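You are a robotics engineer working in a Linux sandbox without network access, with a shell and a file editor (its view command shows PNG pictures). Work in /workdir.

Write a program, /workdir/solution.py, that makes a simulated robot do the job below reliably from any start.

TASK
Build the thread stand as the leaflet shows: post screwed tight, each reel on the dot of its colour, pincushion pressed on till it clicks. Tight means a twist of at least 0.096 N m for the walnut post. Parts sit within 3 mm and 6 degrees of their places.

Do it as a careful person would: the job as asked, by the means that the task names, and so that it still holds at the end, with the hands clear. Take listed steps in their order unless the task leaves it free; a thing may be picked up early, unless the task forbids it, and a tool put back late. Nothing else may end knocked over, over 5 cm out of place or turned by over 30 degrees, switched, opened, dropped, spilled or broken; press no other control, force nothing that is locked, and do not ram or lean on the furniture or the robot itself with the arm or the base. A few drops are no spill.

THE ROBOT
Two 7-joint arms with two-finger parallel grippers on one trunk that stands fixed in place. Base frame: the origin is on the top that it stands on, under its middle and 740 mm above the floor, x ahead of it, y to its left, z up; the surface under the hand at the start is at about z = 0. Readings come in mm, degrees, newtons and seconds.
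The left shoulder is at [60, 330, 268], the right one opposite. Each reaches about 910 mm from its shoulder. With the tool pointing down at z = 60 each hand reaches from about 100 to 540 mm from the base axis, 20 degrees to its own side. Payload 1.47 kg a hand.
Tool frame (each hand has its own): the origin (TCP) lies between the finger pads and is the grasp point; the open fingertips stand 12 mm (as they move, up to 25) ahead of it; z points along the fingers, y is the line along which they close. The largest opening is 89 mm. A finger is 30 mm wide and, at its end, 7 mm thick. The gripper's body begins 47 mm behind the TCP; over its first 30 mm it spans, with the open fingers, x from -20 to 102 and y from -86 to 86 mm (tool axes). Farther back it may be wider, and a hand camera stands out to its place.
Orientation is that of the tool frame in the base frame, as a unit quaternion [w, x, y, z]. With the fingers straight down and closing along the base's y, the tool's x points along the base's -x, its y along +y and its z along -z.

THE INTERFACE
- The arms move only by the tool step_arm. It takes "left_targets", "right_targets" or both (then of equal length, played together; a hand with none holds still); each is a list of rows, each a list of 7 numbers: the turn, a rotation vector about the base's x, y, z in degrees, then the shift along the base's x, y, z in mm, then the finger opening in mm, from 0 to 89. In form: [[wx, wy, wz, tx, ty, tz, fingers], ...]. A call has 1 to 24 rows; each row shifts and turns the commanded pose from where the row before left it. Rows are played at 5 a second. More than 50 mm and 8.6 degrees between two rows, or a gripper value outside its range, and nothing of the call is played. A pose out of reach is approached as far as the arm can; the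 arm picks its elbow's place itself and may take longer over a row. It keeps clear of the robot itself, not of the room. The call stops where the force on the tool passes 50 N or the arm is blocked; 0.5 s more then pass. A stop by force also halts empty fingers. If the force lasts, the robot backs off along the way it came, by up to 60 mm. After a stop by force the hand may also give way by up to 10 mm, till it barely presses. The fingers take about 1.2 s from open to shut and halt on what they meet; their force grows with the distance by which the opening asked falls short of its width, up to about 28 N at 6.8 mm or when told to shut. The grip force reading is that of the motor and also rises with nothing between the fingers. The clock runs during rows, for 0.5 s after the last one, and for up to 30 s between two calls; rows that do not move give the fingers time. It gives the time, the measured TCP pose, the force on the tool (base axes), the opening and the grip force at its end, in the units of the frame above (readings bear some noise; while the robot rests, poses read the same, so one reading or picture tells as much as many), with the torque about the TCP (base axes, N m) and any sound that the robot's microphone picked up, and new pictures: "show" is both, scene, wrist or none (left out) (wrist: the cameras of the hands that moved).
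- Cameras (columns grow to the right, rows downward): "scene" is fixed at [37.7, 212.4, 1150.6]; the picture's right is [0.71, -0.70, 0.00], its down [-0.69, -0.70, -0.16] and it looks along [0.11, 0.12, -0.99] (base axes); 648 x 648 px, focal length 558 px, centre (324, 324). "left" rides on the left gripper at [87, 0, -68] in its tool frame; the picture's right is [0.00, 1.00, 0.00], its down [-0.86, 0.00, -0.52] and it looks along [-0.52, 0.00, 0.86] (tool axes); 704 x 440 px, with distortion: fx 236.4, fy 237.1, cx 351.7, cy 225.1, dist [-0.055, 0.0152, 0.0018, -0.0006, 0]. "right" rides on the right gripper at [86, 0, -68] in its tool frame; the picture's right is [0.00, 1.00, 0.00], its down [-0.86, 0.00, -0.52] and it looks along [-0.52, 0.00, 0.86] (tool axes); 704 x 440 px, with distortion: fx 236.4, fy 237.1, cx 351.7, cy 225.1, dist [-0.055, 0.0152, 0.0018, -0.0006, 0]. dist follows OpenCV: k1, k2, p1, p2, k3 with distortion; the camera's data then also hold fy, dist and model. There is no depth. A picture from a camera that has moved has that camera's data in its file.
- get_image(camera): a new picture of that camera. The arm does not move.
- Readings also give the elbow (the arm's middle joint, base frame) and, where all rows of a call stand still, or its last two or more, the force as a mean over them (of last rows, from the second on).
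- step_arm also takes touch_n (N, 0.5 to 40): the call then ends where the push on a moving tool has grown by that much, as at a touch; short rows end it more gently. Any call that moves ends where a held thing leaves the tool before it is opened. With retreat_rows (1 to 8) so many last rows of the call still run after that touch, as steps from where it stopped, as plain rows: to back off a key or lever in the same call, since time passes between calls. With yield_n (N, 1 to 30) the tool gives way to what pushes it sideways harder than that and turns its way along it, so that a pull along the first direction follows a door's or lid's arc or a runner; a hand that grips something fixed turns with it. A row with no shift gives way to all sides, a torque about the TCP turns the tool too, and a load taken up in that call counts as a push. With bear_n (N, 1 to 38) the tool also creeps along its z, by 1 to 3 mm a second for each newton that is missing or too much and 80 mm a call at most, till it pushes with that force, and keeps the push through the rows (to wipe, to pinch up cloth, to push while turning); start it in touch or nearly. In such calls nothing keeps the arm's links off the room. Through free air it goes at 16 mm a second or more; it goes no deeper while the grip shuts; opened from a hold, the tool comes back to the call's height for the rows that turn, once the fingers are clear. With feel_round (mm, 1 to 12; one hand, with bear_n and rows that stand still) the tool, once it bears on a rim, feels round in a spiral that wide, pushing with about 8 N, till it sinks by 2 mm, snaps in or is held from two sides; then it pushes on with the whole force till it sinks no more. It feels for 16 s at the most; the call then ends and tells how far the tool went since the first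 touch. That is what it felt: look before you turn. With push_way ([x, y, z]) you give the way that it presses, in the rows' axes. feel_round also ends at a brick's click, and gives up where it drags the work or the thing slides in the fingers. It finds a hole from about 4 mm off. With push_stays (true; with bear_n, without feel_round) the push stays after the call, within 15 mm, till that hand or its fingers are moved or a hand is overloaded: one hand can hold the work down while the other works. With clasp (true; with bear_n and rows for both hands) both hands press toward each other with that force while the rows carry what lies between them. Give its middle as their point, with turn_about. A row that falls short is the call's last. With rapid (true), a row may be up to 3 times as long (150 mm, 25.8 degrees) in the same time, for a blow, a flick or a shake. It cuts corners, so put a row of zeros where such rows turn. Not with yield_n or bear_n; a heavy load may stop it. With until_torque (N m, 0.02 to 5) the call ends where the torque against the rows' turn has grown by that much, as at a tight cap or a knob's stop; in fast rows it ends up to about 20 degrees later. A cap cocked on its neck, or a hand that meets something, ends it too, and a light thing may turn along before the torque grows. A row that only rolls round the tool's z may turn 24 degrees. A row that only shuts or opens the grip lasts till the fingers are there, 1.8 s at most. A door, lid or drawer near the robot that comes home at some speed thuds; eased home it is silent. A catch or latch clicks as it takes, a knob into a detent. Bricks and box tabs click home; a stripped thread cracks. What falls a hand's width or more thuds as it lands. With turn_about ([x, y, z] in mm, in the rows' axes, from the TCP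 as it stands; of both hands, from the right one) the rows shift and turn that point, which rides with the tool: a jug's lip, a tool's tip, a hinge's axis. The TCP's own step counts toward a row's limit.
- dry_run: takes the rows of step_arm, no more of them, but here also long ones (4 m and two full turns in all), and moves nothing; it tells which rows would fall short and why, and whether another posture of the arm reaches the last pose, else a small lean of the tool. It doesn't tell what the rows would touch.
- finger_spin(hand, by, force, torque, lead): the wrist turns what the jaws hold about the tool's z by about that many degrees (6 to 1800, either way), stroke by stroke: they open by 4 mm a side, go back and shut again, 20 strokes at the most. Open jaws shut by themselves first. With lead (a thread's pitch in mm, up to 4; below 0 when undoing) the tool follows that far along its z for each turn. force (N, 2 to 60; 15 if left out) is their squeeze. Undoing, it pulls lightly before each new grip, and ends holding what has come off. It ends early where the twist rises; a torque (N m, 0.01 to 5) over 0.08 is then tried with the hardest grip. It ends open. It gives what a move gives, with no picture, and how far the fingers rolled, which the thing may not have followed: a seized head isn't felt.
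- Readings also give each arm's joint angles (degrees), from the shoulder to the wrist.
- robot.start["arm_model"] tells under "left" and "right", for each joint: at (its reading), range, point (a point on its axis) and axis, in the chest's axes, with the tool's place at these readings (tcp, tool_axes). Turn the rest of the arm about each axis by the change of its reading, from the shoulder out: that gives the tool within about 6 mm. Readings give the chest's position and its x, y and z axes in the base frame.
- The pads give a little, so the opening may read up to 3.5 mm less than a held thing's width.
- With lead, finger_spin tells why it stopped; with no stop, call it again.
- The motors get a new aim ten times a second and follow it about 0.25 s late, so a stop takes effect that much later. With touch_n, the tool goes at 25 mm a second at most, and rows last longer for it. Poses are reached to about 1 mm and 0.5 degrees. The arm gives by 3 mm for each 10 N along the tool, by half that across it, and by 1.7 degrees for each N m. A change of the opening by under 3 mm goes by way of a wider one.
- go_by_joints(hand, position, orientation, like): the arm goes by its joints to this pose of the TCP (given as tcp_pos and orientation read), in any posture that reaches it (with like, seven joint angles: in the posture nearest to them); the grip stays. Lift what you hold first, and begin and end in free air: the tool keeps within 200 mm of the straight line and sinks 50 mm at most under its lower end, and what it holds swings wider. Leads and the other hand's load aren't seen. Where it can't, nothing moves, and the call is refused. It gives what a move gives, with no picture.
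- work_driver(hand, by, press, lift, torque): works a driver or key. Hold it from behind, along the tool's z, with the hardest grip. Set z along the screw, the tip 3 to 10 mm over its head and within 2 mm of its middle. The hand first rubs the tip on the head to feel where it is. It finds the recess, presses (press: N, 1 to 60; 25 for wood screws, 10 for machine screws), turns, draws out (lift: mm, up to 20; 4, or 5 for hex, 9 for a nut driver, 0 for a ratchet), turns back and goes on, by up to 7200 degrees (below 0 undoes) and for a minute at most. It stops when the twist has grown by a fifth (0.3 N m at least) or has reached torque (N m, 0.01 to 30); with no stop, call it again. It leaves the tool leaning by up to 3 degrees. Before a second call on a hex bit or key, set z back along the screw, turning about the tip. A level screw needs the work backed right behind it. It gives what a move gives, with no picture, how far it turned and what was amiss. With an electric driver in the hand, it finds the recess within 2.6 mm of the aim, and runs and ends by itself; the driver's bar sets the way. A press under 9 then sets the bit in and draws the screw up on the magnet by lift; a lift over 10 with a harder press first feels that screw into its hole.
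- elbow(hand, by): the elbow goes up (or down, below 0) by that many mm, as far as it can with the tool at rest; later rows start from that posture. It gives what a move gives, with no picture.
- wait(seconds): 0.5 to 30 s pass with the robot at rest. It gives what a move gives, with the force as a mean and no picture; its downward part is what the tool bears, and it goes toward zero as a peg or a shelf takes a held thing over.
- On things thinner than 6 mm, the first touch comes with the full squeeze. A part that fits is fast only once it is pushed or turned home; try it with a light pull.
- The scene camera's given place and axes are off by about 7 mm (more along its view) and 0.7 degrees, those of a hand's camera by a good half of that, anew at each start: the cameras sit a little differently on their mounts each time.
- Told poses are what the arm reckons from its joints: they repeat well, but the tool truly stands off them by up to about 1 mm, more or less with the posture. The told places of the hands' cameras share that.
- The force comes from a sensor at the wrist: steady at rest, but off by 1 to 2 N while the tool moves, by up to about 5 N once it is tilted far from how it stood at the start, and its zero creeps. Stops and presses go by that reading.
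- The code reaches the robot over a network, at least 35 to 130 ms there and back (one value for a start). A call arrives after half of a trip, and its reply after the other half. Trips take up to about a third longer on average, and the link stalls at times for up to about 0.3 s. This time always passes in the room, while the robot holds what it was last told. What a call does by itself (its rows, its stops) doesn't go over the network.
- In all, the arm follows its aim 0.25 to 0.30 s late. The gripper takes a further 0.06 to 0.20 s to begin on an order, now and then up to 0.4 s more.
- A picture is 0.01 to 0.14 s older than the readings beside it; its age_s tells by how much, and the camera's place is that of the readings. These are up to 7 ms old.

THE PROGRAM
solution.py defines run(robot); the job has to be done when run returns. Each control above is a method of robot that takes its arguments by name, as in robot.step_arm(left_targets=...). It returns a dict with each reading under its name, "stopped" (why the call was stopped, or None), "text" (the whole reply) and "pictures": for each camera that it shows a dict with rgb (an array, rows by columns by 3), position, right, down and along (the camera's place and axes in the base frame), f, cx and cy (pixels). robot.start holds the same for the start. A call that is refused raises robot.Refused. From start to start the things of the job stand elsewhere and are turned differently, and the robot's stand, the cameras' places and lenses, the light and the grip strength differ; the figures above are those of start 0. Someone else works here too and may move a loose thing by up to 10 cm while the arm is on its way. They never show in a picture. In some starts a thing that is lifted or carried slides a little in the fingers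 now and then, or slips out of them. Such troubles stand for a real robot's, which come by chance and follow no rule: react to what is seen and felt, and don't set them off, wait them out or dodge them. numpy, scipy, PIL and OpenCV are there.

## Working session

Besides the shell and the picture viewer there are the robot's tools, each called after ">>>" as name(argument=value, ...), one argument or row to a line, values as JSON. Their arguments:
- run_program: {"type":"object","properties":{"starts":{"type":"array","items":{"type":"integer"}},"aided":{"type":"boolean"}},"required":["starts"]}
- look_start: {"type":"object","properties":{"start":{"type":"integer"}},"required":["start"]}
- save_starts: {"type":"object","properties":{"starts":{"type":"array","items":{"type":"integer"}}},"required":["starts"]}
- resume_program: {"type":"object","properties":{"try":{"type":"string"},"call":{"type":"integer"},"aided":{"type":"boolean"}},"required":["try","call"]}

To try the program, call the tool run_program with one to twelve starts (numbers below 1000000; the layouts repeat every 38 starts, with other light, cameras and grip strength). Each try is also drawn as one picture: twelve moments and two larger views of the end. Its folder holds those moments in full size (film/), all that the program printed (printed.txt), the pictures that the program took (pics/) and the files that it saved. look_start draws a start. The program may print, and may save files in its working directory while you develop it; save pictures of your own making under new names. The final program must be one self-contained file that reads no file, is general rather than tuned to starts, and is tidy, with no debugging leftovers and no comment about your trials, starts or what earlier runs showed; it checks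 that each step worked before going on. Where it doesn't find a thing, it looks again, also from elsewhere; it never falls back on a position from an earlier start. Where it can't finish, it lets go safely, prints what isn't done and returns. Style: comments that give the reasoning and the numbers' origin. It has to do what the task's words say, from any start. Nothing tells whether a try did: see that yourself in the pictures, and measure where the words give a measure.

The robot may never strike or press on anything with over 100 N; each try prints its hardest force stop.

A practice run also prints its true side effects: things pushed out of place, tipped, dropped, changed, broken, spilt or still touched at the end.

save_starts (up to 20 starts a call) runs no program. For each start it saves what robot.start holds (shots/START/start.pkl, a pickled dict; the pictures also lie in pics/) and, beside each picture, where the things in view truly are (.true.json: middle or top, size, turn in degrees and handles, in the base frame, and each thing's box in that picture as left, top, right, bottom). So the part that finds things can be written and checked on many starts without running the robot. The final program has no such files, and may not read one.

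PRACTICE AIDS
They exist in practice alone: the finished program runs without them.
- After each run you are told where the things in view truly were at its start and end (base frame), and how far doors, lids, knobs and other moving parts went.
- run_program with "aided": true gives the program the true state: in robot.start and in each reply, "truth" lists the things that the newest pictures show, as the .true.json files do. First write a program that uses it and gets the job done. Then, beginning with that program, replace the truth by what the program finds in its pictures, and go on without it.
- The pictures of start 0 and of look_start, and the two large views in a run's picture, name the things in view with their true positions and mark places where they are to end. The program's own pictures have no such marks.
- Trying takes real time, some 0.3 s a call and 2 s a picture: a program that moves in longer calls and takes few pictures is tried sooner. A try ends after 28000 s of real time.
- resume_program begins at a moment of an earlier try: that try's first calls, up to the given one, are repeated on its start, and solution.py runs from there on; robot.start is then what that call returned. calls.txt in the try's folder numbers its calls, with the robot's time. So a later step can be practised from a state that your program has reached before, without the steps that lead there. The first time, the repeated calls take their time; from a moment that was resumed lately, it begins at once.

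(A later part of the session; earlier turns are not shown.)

>>> run_program(
  starts=[0,6,22,14,16,36],
  aided=true,
)

```text
start 0: the program ran to its end; ended at 1803 s after 1233 calls; force stops 0; side effects: none; picture: runs/010_start0/film.png
truly, at the start (base frame, mm): iron stand foot middle [245.0, 200.0, 33.0], turned -90.0 degrees; cotton reel middle [349.0, 416.0, 21.0], turned 61.0 degrees; cotton reel middle [400.0, 558.0, 21.0], turned -20.0 degrees; cotton reel middle [106.0, 575.0, 21.0], turned -124.0 degrees; cotton reel middle [220.0, 608.0, 29.0], turned -168.0 degrees; round tier middle [231.0, 30.0, 21.0], turned -90.0 degrees; steel thimble middle [126.0, 671.0, 11.0], turned -79.0 degrees; steel thimble middle [265.0, 578.0, 11.0], turned -98.0 degrees; walnut post middle [201.0, -175.0, 64.0], turned -90.0 degrees; pincushion middle [262.0, -172.0, 30.0], turned -125.0 degrees; thread stand leaflet middle [613.0, 192.0, 133.0], turned -88.0 degrees; spool board middle [205.0, 480.0, 4.0], turned -90.0 degrees; gingham napkin middle [559.0, -197.0, 20.0], its own corners [[464.0, -145.0, 1.0], [502.0, -244.0, 1.0], [565.0, -322.0, 1.0], [677.0, -142.0, 2.0]], 23% lying open; tier board middle [231.0, -55.0, 10.0], turned -90.0 degrees
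truly, at the end (base frame, mm): iron stand foot middle [245.0, 200.0, 33.0], turned -90.0 degrees; cotton reel middle [349.0, 416.0, 21.0], turned 61.0 degrees; cotton reel middle [400.0, 558.0, 21.0], turned -20.0 degrees; cotton reel middle [106.0, 575.0, 21.0], turned -124.0 degrees; cotton reel middle [220.0, 608.0, 29.0], turned -168.0 degrees; round tier middle [231.0, 30.0, 21.0], turned -90.0 degrees; steel thimble middle [126.0, 671.0, 11.0], turned -79.0 degrees; steel thimble middle [265.0, 578.0, 11.0], turned -98.0 degrees; walnut post middle [403.0, 127.0, 56.0], turned -97.0 degrees; pincushion middle [262.0, -172.0, 30.0], turned -125.0 degrees
the post has slid too far in the fingers; trying again
the post is not where it was seen; trying again
the post is not to be seen; trying again
the post is not to be seen; trying again
the post is not to be seen; trying again
the post is not to be seen; trying again
the post is not to be seen; trying again
the post is not to be seen; trying again

start 6: the program ran to its end; ended at 2085 s after 1430 calls; force stops 0; side effects: none; picture: runs/010_start6/film.png
truly, at the start (base frame, mm): iron stand foot middle [195.0, 150.0, 33.0], turned -90.0 degrees; cotton reel middle [318.0, 532.0, 21.0], turned -42.0 degrees; cotton reel middle [340.0, 443.0, 21.0], turned -62.0 degrees; cotton reel middle [229.0, 269.0, 21.0], turned -19.0 degrees; cotton reel middle [321.0, 382.0, 21.0], turned 1.0 degrees; round tier middle [181.0, -20.0, 21.0], turned -90.0 degrees; steel thimble middle [230.0, 349.0, 11.0], turned -27.0 degrees; steel thimble middle [107.0, 507.0, 11.0], turned 74.0 degrees; walnut post middle [151.0, -225.0, 64.0], turned -90.0 degrees; pincushion middle [286.0, -279.0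, 22.0], turned 20.0 degrees; thread stand leaflet middle [558.0, 151.0, 133.0], turned -93.0 degrees; tier board middle [181.0, -105.0, 10.0], turned -90.0 degrees; gingham napkin middle [509.0, -247.0, 20.0], its own corners [[415.0, -195.0, 1.0], [452.0, -293.0, 1.0], [515.0, -372.0, 1.0], [627.0, -192.0, 2.0]], 23% lying open; spool board middle [155.0, 430.0, 4.0], turned -90.0 degrees
truly, at the end (base frame, mm): iron stand foot middle [195.0, 150.0, 33.0], turned -90.0 degrees; cotton reel middle [318.0, 532.0, 21.0], turned -42.0 degrees; cotton reel middle [340.0, 443.0, 21.0], turned -62.0 degrees; cotton reel middle [229.0, 269.0, 21.0], turned -19.0 degrees; cotton reel middle [321.0, 382.0, 21.0], turned 1.0 degrees; round tier middle [181.0, -20.0, 21.0], turned -90.0 degrees; steel thimble middle [230.0, 349.0, 11.0], turned -27.0 degrees; steel thimble middle [107.0, 507.0, 11.0], turned 74.0 degrees; walnut post middle [316.0, -7.0, 12.0], turned 87.0 degrees; pincushion middle [286.0, -279.0, 22.0], turned 20.0 degrees
the post met something above its pin; trying again
the post is not to be seen; trying again
the post is not to be seen; trying again
the post is not to be seen; trying again
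the post is not to be seen; trying again
the post is not to be seen; trying again
the post is not to be seen; trying again
the post is not to be seen; trying again

start 22: the program ran to its end; ended at 427 s after 381 calls; force stops 0; side effects: none; picture: runs/010_start22/film.png
truly, at the start (base frame, mm): iron stand foot middle [489.0, -43.0, 33.0], turned 0.0 degrees; cotton reel middle [304.0, -95.0, 29.0], turned 0.0 degrees; cotton reel middle [269.0, 62.0, 21.0], turned 114.0 degrees; cotton reel middle [146.0, -28.0, 21.0], turned -7.0 degrees; cotton reel middle [351.0, 33.0, 21.0], turned 154.0 degrees; round tier middle [670.0, -69.0, 21.0], turned 0.0 degrees; steel thimble middle [340.0, -31.0, 11.0], turned -95.0 degrees; steel thimble middle [242.0, 5.0, 11.0], turned 18.0 degrees; walnut post middle [875.0, -99.0, 64.0], turned 0.0 degrees; pincushion middle [619.0, 36.0, 22.0], turned -179.0 degrees; thread stand leaflet middle [373.0, 308.0, 133.0], turned -2.0 degrees; spool board middle [220.0, -95.0, 4.0], turned 0.0 degrees
truly, at the end (base frame, mm): iron stand foot middle [489.0, -43.0, 33.0], turned 0.0 degrees; cotton reel middle [304.0, -95.0, 29.0], turned 0.0 degrees; cotton reel middle [269.0, 62.0, 21.0], turned 114.0 degrees; cotton reel middle [146.0, -28.0, 21.0], turned -7.0 degrees; cotton reel middle [351.0, 33.0, 21.0], turned 154.0 degrees; round tier middle [670.0, -69.0, 21.0], turned 0.0 degrees; steel thimble middle [308.0, -1.0, 11.0], turned -120.0 degrees; steel thimble middle [242.0, 5.0, 11.0], turned 18.0 degrees; walnut post middle [489.0, -43.0, 83.0], turned 85.0 degrees; pincushion middle [619.0, 36.0, 22.0], turned -179.0 degrees; thread stand leaflet middle [373.0, 308.0, 133.0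], turned -2.0 degrees; spool board middle [220.0, -95.0, 4.0], turned 0.0 degrees; tier board middle [755.0, -69.0, 10.0], turned 0.0 degrees
the post met something above its pin; trying again
the post is not held so that it can be put on; trying again
rientation=[w, x, y, z], like=plain.tolist())
    ~~~~~~~~~^^^^^^^^^^^^^^^^^^^^^^^^^^^^^^^^^^^^^^^^^^^^^^^^^^^^^^^^^^^^^^^^^^^^^^^^^^^^^^^^^^^^^^^^^
  File "solution.py", line 598, in call
    self.read(getattr(self.robot, control)(hand=self.side, **arguments))
              ~~~~~~~~~~~~~~~~~~~~~~~~~~~~^^^^^^^^^^^^^^^^^^^^^^^^^^^^^
  File "solution.py", line 1634, in call
    r = getattr(self._r, name)(**k); _ST["t"] = r.get("t", _ST["t"]); _ST["last"] = r
           ~~~~~~~~~~~~^^
Refused: it found no way there; nothing moved

start 14: the program ran to its end; ended at 718 s after 436 calls; force stops 0; side effects: none; picture: runs/010_start14/film.png
truly, at the start (base frame, mm): iron stand foot middle [255.0, -198.0, 33.0], turned -91.0 degrees; cotton reel middle [339.0, -64.0, 21.0], turned -38.0 degrees; cotton reel middle [49.0, 189.0, 21.0], turned 56.0 degrees; cotton reel middle [216.0, 178.0, 29.0], turned 118.0 degrees; cotton reel middle [348.0, 187.0, 21.0], turned 112.0 degrees; round tier middle [231.0, -370.0, 21.0], turned -90.0 degrees; steel thimble middle [107.0, 187.0, 11.0], turned -93.0 degrees; steel thimble middle [158.0, 184.0, 11.0], turned 38.0 degrees; walnut post middle [201.0, -575.0, 64.0], turned -90.0 degrees; spool board middle [205.0, 80.0, 4.0], turned -90.0 degrees; thread stand leaflet middle [605.0, -252.0, 133.0], turned -90.0 degrees; tier board middle [231.0, -455.0, 10.0], turned -90.0 degrees
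truly, at the end (base frame, mm): iron stand foot middle [255.0, -198.0, 33.0], turned -91.0 degrees; cotton reel middle [222.0, -163.0, 37.0], turned 62.0 degrees; cotton reel middle [221.0, -231.0, 37.0], turned 25.0 degrees; cotton reel middle [289.0, -232.0, 37.0], turned 58.0 degrees; cotton reel middle [289.0, -164.0, 37.0], turned 122.0 degrees; round tier middle [255.0, -197.0, 109.0], turned -90.0 degrees; steel thimble middle [255.0, -238.0, 114.0], turned -133.0 degrees; steel thimble middle [255.0, -156.0, 114.0], turned 140.0 degrees; walnut post middle [255.0, -198.0, 78.0], turned -82.0 degrees; pincushion middle [255.0, -198.0, 143.0], turned -100.0 degrees; tier board middle [231.0, -455.0, 10.0], turned -90.0 degrees; spool board middle [205.0, 80.0, 4.0], turned -90.0 degrees; thread stand leaflet middle [605.0, -252.0, 133.0], turned -90.0 degrees
the foot is not where it was; trying again

start 16: the program ran to its end; ended at 761 s after 461 calls; force stops 0; side effects: none; picture: runs/010_start16/film.png
truly, at the start (base frame, mm): iron stand foot middle [245.0, 200.0, 33.0], turned -90.0 degrees; cotton reel middle [401.0, 694.0, 21.0], turned 72.0 degrees; cotton reel middle [96.0, 222.0, 21.0], turned -164.0 degrees; cotton reel middle [242.0, 687.0, 16.0], turned 5.0 degrees; cotton reel middle [323.0, 542.0, 21.0], turned -71.0 degrees; round tier middle [231.0, 30.0, 21.0], turned -90.0 degrees; steel thimble middle [11.0, 700.0, 11.0], turned -14.0 degrees; steel thimble middle [145.0, 603.0, 9.0], turned 87.0 degrees; walnut post middle [201.0, -175.0, 64.0], turned -90.0 degrees; pincushion middle [276.0, -114.0, 30.0], turned -59.0 degrees; thread stand leaflet middle [619.0, 193.0, 133.0], turned -91.0 degrees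; tier board middle [231.0, -55.0, 10.0], turned -90.0 degrees; gingham napkin middle [559.0, -197.0, 20.0], its own corners [[464.0, -145.0, 1.0], [502.0, -244.0, 1.0], [565.0, -322.0, 1.0], [677.0, -142.0, 2.0]], 23% lying open; spool board middle [205.0, 480.0, 4.0], turned -90.0 degrees
truly, at the end (base frame, mm): iron stand foot middle [242.0, 200.0, 33.0], turned -90.0 degrees; cotton reel middle [209.0, 234.0, 37.0], turned -98.0 degrees; cotton reel middle [208.0, 167.0, 37.0], turned 175.0 degrees; cotton reel middle [276.0, 165.0, 37.0], turned 175.0 degrees; cotton reel middle [275.0, 233.0, 37.0], turned -61.0 degrees; round tier middle [242.0, 199.0, 109.0], turned -92.0 degrees; steel thimble middle [244.0, 241.0, 114.0], turned -85.0 degrees; steel thimble middle [241.0, 159.0, 114.0], turned 85.0 degrees; pincushion middle [242.0, 200.0, 143.0], turned -59.0 degrees; tier board middle [231.0, -55.0, 10.0], turned -90.0 degrees; spool board middle [205.0, 480.0, 4.0], turned -90.0 degrees; thread stand leaflet middle [619.0, 193.0, 133.0], turned -91.0 degrees
the green reel does not go down on its pin; trying again

start 36: the program ran to its end; ended at 1034 s after 618 calls; force stops 0; side effects: none; picture: runs/010_start36/film.png
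truly, at the start (base frame, mm): iron stand foot middle [542.0, -72.0, 33.0], turned -1.0 degrees; cotton reel middle [303.0, -67.0, 21.0], turned -140.0 degrees; cotton reel middle [562.0, -258.0, 21.0], turned 16.0 degrees; cotton reel middle [149.0, -154.0, 29.0], turned -166.0 degrees; cotton reel middle [223.0, 48.0, 21.0], turned 165.0 degrees; round tier middle [720.0, -119.0, 21.0], turned 0.0 degrees; steel thimble middle [273.0, -334.0, 11.0], turned 173.0 degrees; steel thimble middle [176.0, -36.0, 11.0], turned -164.0 degrees; walnut post middle [925.0, -149.0, 64.0], turned 0.0 degrees; pincushion middle [887.0, -90.0, 30.0], turned -115.0 degrees; thread stand leaflet middle [550.0, 257.0, 133.0], turned -4.0 degrees; tier board middle [805.0, -119.0, 10.0], turned 0.0 degrees; spool board middle [270.0, -145.0, 4.0], turned 0.0 degrees
truly, at the end (base frame, mm): iron stand foot middle [544.0, -72.0, 33.0], turned -2.0 degrees; cotton reel middle [509.0, -105.0, 37.0], turned 120.0 degrees; cotton reel middle [576.0, -107.0, 37.0], turned -65.0 degrees; cotton reel middle [578.0, -40.0, 37.0], turned -151.0 degrees; cotton reel middle [511.0, -38.0, 37.0], turned -95.0 degrees; round tier middle [543.0, -72.0, 109.0], turned -2.0 degrees; steel thimble middle [502.0, -71.0, 114.0], turned 152.0 degrees; steel thimble middle [583.0, -73.0, 114.0], turned -145.0 degrees; walnut post middle [544.0, -72.0, 78.0], turned -8.0 degrees; pincushion middle [544.0, -72.0, 143.0], turned -133.0 degrees; tier board middle [805.0, -119.0, 10.0], turned 0.0 degrees; thread stand leaflet middle [550.0, 257.0, 133.0], turned -4.0 degrees; spool board middle [270.0, -145.0, 4.0], turned 0.0 degrees
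what seemed to be the green reel is the blue reel; trying again
what seemed to be the green reel is the blue reel; trying again
what seemed to be the green reel is the red reel; trying again
what seemed to be the green reel is the yellow reel; trying again
what seemed to be the green reel is the red reel; trying again
the green reel is not where it was seen; trying again
the pincushion does not sit right; trying again
the pincushion does not sit right; trying again
the pincushion does not sit right; trying again
the pincushion does not sit right; trying again
the pincushion does not sit right; trying again
the pincushion does not sit right; trying again
the pincushion does not sit right; trying again
```

```bash
cd /workdir; tail -qn1 runs/010_*/log.txt
```

```text
1803s #1233 v266 END ['post', 'green reel', 'blue reel', 'red reel', 'yellow reel', 'tier', 'thimble', 'thimble', 'pincushion'] cpu 574.24
718s #436 v72 END [] cpu 124.66
761s #461 v79 END [] cpu 136.08
427s #381 v58 END ['green reel', 'blue reel', 'red reel', 'yellow reel', 'tier', 'thimble', 'thimble', 'pincushion'] cpu 122.44
1034s #618 v111 END ['pincushion'] cpu 193.57
2085s #1430 v304 END ['post', 'green reel', 'blue reel', 'red reel', 'yellow reel', 'tier', 'thimble', 'thimble', 'pincushion'] cpu 699.11
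```

```bash
cd /workdir; wc -l src/*.py dev/*.py; cat build.sh; ls runs | tail -30
```

```text
   114 src/a_base.py
   157 src/b_shapes.py
   196 src/c_view.py
   144 src/d_arm.py
   310 src/e_bench.py
   204 src/f_sight.py
   221 src/g_lookout.py
   268 src/h_job.py
    28 dev/collect.py
    77 dev/dims.py
    25 dev/e1.py
    18 dev/e2.py
    22 dev/e3.py
    42 dev/e4.py
     8 dev/ed.py
    34 dev/fake.py
    61 dev/h.py
    24 dev/lay.py
    57 dev/mini.py
    44 dev/plan.py
    16 dev/t1.py
    20 dev/t10.py
    13 dev/t2.py
    10 dev/t3.py
    14 dev/t4.py
    20 dev/t5.py
    24 dev/t6.py
    23 dev/t7.py
    18 dev/t8.py
    14 dev/t9.py
    42 dev/wrap.py
  2268 total
#!/bin/bash
# ./build.sh -> development build with log; ./build.sh final -> without the #DEV lines
cd /workdir
if [ "$1" = final ]; then cat src/*.py | grep -v '#DEV$' > solution.py; else cat src/*.py dev/wrap.py "$@" > solution.py; fi
python -m py_compile solution.py && wc -l solution.py; rm -rf __pycache__
003_start0
004_start0
005_start0
006_start0
007_start16
007_start28
007_start35
007_start5
008_start11
008_start12
008_start14
008_start15
008_start18
008_start2
008_start22
008_start25
008_start3
008_start32
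008_start36
008_start4
009_start0
009_start14
009_start22
009_start6
010_start0
010_start14
010_start16
010_start22
010_start36
010_start6
```

```bash
cd /workdir; cat src/a_base.py src/b_shapes.py
```

```text
import functools
import itertools
from collections import namedtuple

import cv2
import numpy as np
from scipy import ndimage
from scipy.spatial import cKDTree
from scipy.spatial.distance import cdist
from scipy.spatial.transform import Rotation

UP = np.array([0.0, 0.0, 1.0])


class Setback(Exception):
    """A step did not work out; the caller looks again and makes a new attempt."""


# ---------------------------------------------------------------- geometry

def unit(v):
    return v / np.maximum(np.linalg.norm(v, axis=-1, keepdims=True), 1e-9)


def wrap(angle, period=360.0):
    return (angle + period / 2) % period - period / 2


def heading(angle):
    """The level unit vector at this angle from the base's x."""
    return np.array([np.cos(np.radians(angle)), np.sin(np.radians(angle)), 0.0])


def bearing(v):
    return float(np.degrees(np.arctan2(v[1], v[0])))


def spread(a, b):
    """The level distance between two points."""
    return float(np.hypot(a[0] - b[0], a[1] - b[1]))


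def angle_between(a, b):
    return float(np.degrees(np.arccos(np.clip(unit(a) @ unit(b), -1, 1))))


def turn(rotvec):
    return Rotation.from_rotvec(rotvec, degrees=True).as_matrix()


def rotvec(matrix):
    return Rotation.from_matrix(matrix).as_rotvec(degrees=True)


def swing(start, end):
    """The least turn that takes one direction into another."""
    return turn(unit(np.cross(start, end)) * angle_between(start, end))


@functools.lru_cache(maxsize=4096)
def tool_axes(azimuth, tilt=0.0):
    """A tool that points down with its camera towards `azimuth`, then leans about the line
    on which the fingers close: a positive tilt lifts the camera's side."""
    x = heading(azimuth)
    return np.column_stack([x, np.cross(-UP, x), -UP]) @ turn([0, tilt, 0])


class Pose(namedtuple("Pose", "p R")):
    """Place and axes of a tool or of a part."""

    def shifted(self, by):
        return Pose(self.p + by, self.R)

    def raised(self, by):
        return Pose(self.p + by * UP, self.R)

    def turned(self, matrix, about):
        return Pose(about + matrix @ (self.p - about), matrix @ self.R)

    def outward(self, local):
        return np.asarray(local) @ self.R.T + self.p

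    def inward(self, points):
        return (np.asarray(points) - self.p) @ self.R

    def carrying(self, other):
        return Pose(self.outward(other.p), self.R @ other.R)

    def inverse(self):
        return Pose(-self.R.T @ self.p, self.R.T)

    @property
    def axis(self):
        return self.R[:, 2]

    @property
    def azimuth(self):
        return bearing(self.R[:, 1]) + 90

    @property
    def tilt(self):
        return float(np.degrees(np.arctan2(self.R[2, 0], -self.R[2, 2])))


def tool_pose(p, azimuth, tilt=0.0):
    return Pose(np.array(p, float), tool_axes(azimuth, tilt))


def between(a, b, step=45.0):
    """Poses on the straight way from a (left out) to b, within the limits of a row."""
    change = rotvec(b.R @ a.R.T)
    n = int(np.ceil(max(1, np.linalg.norm(b.p - a.p) / step, np.linalg.norm(change) / 8)))
    return [Pose(a.p + (b.p - a.p) * k / n, turn(change * k / n) @ a.R) for k in range(1, n + 1)]


# ---------------------------------------------------------------- the parts and the hand

class Lathe:
    """A turned solid. Its profile runs from the bottom up as (radius, height) pairs; a third
    entry marks a ring where the surface or its colour breaks, so that it always shows."""

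    def __init__(self, profile, at=(0.0, 0.0)):
        self.r, self.z = np.array([q[:2] for q in profile], float).T
        self.marked = [len(q) > 2 for q in profile]
        self.at = np.array([*at, 0.0])

    def cones(self, inset):
        """Its solid stretches, shrunk by `inset`: rows of x, y, bottom, top, radius at the bottom, slope."""
        return [(*self.at[:2], z0 + inset, z1 - inset, r0 + (r1 - r0) * inset / (z1 - z0) - inset, (r1 - r0) / (z1 - z0))
                for r0, r1, z0, z1 in zip(self.r, self.r[1:], self.z, self.z[1:]) if z1 - z0 > 3 * inset]

    def outline(self, eye, spacing):
        """Points and directions of the rings and flanks that show as edges from `eye`."""
        eye = eye - self.at
        reach, toward = np.hypot(eye[0], eye[1]), np.arctan2(eye[1], eye[0])
        r, z = np.r_[0, self.r, 0], np.r_[self.z[0], self.z, self.z[-1]]
        dr, dz = np.diff(r), np.diff(z)
        points, ways = [], []
        for k in range(1, len(r) - 1):
            count = max(10, int(2 * np.pi * r[k] / spacing))
            phi = (np.arange(count) + 0.5) * 2 * np.pi / count
            below, above = [(reach * np.cos(phi) - r[k]) * dz[j] > (eye[2] - z[k]) * dr[j] for j in (k - 1, k)]
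            phi = toward + phi[(below | above) if self.marked[k - 1] else (below ^ above)]
            points.append(np.c_[r[k] * np.cos(phi), r[k] * np.sin(phi), 0 * phi + z[k]])
            ways.append(np.c_[-np.sin(phi), np.cos(phi), 0 * phi])
            if dz[k] < 1.5:
                continue
            graze = (r[k] + dr[k] / dz[k] * (eye[2] - z[k])) / max(reach, 1e-6)
            if abs(graze) < 0.97:
                count = max(1, int(dz[k] * np.hypot(reach, 1) / np.linalg.norm(eye) / spacing + 0.5))
                share = (np.arange(count)[:, None] + 0.5) / count
                for phi in toward + np.arccos(graze) * np.array([-1, 1]):
                    out = np.array([np.cos(phi), np.sin(phi), 0])
                    points.append(r[k] * out + z[k] * UP + share * (dr[k] * out + dz[k] * UP))
                    ways.append(np.tile(unit(dr[k] * out + dz[k] * UP), (count, 1)))
        return np.vstack(points) + self.at, np.vstack(ways)

    def skin(self, spacing):
        """Points all over its sides and its top."""
        heights = np.unique(np.r_[self.z, np.arange(self.z[0], self.z[-1], 1.5 * spacing)])
        rings = [(np.interp(z, self.z, self.r), z) for z in heights]
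        rings += [(r, self.z[-1]) for r in np.arange(0.1, self.r[-1], 2 * spacing)]
        return self.at + np.array([r * heading(a) + z * UP for r, z in rings
                                   for a in np.linspace(0, 360, int(2 * np.pi * r / spacing) + 5)[1:]])


class Bore:
    """The mouth of a hole in a flat face; `facing` is +1 on a top and -1 on an underside."""

    def __init__(self, radius, z, facing):
        self.radius, self.z, self.facing = radius, z, facing

    def outline(self, eye, spacing):
        count = max(14, int(2 * np.pi * self.radius / spacing)) if (eye[2] - self.z) * self.facing > 15 else 0
        phi = np.arange(count) * 2 * np.pi / max(count, 1)
        return (np.c_[self.radius * np.cos(phi), self.radius * np.sin(phi), 0 * phi + self.z],
                np.c_[-np.sin(phi), np.cos(phi), 0 * phi])


class Shape:
    """A part's form. Its origin is the middle of its underside, and its z is its axis."""

    def __init__(self, solids, bores=()):
        self.solids, self.bores = solids, list(bores)
        self.skin = np.vstack([solid.skin(6) for solid in solids])
        self.cones = np.array([cone for solid in solids for cone in solid.cones(0.25)]).T
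        self.height = max(solid.z[-1] for solid in solids)
        self.radius = max(solid.r.max() for solid in solids)

    def middle(self, pose):
        return pose.outward([0, 0, self.height / 2])

    def bottom(self, pose):
        return pose.p[2] + (self.skin @ pose.R[2]).min()

    def resting(self, at, level, axes):
        """The pose with these axes in which its middle is over `at` and it rests on the level."""
        pose = Pose(np.r_[at[:2], 0] - axes[:, 2] * self.height / 2, axes)
        return pose.raised(level - self.bottom(pose))

    def contains(self, points):
        x, y, bottom, top, radius, slope = self.cones
        px, py, pz = points.T[..., None]
        return ((pz > bottom) & (pz < top) & (np.hypot(px - x, py - y) < radius + slope * (pz - bottom))).any(axis=1)

    def covers(self, points, eye):
        """Which of the points this shape hides from the eye (all in the shape's frame)."""
        x, y, bottom, top, radius, slope = self.cones
        (px, py, pz), (wx, wy, wz) = points.T[..., None], (eye - points + 1e-6).T[..., None]
        first, last = np.sort([(bottom - pz) / wz, (top - pz) / wz], axis=0).clip(0, 1)
        # Along the line of sight, the squared distance from the axis less the squared radius is a parabola.
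        px, py, radius, growth = px - x, py - y, radius + slope * (pz - bottom), slope * wz
        a, b, c = wx ** 2 + wy ** 2 - growth ** 2, px * wx + py * wy - radius * growth, px ** 2 + py ** 2 - radius ** 2
        at = np.array([first, last, np.clip(-b / np.maximum(a, 1e-6), first, last)])
        return ((first < last) & (((a * at + 2 * b) * at + c).min(axis=0) < 0)).any(axis=1)

    def outline(self, eye, spacing):
        points, ways = map(np.vstack, zip(*[q.outline(eye, spacing) for q in self.solids + self.bores]))
        shown = ~self.covers(points, eye)
        return points[shown], ways[shown]


# The parts' sizes in mm, as the hands' cameras measure them.
EDGE = "edge"
FOOT_TOP, BOSS_TOP, STUD_TOP, PEG_CIRCLE, PEG_TOP, DOT_RADIUS = 16.0, 21.5, 33.0, 48.2, 64.8, 20.75
SHOULDER, SPIGOT_TOP = 75.0, 112.0          # of the post, from its bottom
STUB_CIRCLE, TIER_TOP, STUB_TOP = 41.2, 7.0, 21.3
# The dots' bearings in the foot's frame, whose x runs from blue to green as in the leaflet's
# view from above. The thimbles stand on that x too.
DOTS = {"green": 45.0, "blue": 135.0, "red": 225.0, "yellow": 315.0}
PEGS = {colour: PEG_CIRCLE * heading(angle) for colour, angle in DOTS.items()}
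STUBS = [STUB_CIRCLE * heading(0), STUB_CIRCLE * heading(180)]

FOOT = Shape([Lathe([(76, 0), (76, 11.4), (72.6, FOOT_TOP, EDGE)]),
              Lathe([(12.8, FOOT_TOP), (12.8, BOSS_TOP, EDGE)]), Lathe([(3.6, BOSS_TOP), (3.6, STUD_TOP)])]
             + [Lathe([(DOT_RADIUS, FOOT_TOP), (DOT_RADIUS, FOOT_TOP + 0.2, EDGE)], at[:2]) for at in PEGS.values()]
             + [Lathe([(2.6, FOOT_TOP), (2.6, PEG_TOP)], at[:2]) for at in PEGS.values()])
POST = Shape([Lathe([(11.9, 0), (11.9, 13, EDGE), (9.9, 13.1, EDGE), (8.3, 58.5), (11.4, 72), (11.4, SHOULDER, EDGE),
                     (4.8, SHOULDER + 0.1), (4.8, SPIGOT_TOP, EDGE)])])
REEL = Shape([Lathe([(16.1, 0), (16.1, 4, EDGE), (14.5, 4.1, EDGE), (14.5, 37.9, EDGE), (16.1, 38, EDGE), (16.1, 42, EDGE)])],
             [Bore(3.2, 42, 1), Bore(3.2, 0, -1)])
TIER = Shape([Lathe([(56.3, 0), (56.3, TIER_TOP, EDGE)]), Lathe([(12, TIER_TOP, EDGE), (12, 25, EDGE)])]
             + [Lathe([(5.8, TIER_TOP, EDGE), (5.8, STUB_TOP - 2), (4.3, STUB_TOP)], at[:2]) for at in STUBS],
             [Bore(5.2, 25, 1)])
THIMBLE = Shape([Lathe([(9.5, 0), (9.5, 3.3), (8.7, 3.9, EDGE), (7.4, 18.5), (5.9, 21.5, EDGE)])], [Bore(6.8, 0, -1)])
CUSHION = Shape([Lathe([(10.5, 0), (10.5, 13), (15, 15), (20.4, 20), (22.1, 26), (22.1, 32), (20.1, 38), (15, 42), (7, 44)])])


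def fingertip(opening):
    """The fingers swing on links of 55 mm, which takes their tips from 12 to 25 mm ahead of the TCP."""
    return np.sqrt(55 ** 2 - (opening / 2 - 9) ** 2) - 30


@functools.lru_cache
def hand_boxes(opening):
    """The hand as boxes (low corner, high corner) in the tool's frame: the fingers with their
    links, the body, and last the camera on its bracket."""
    half, tip = opening / 2, fingertip(opening)
    finger = [((-15, half, tip - 22), (15, half + 7.5, tip)),
              ((-15, half, tip - 48), (15, half + 14, tip - 22)),
              ((-17, half + 4, tip - 68), (17, half + 30, tip - 42)),
              ((-21, 0, -77), (21, 0.65 * half + 57, -47))]
    mirrored = [((lo[0], -hi[1], lo[2]), (hi[0], -lo[1], hi[2])) for lo, hi in finger]
    body = [((-38, -55, -150), (38, 55, -77)), ((-46, -46, -290), (46, 46, -150))]
    camera = [((20, -22, -135), (103, 22, -47))]
    return np.array(finger + mirrored + body + camera, float)


def hand_bottom(tool, opening):
    """The height of the hand's lowest corner."""
    return tool.p[2] + (hand_boxes(opening) * tool.R[2]).min(axis=1).sum(axis=1).min()
```

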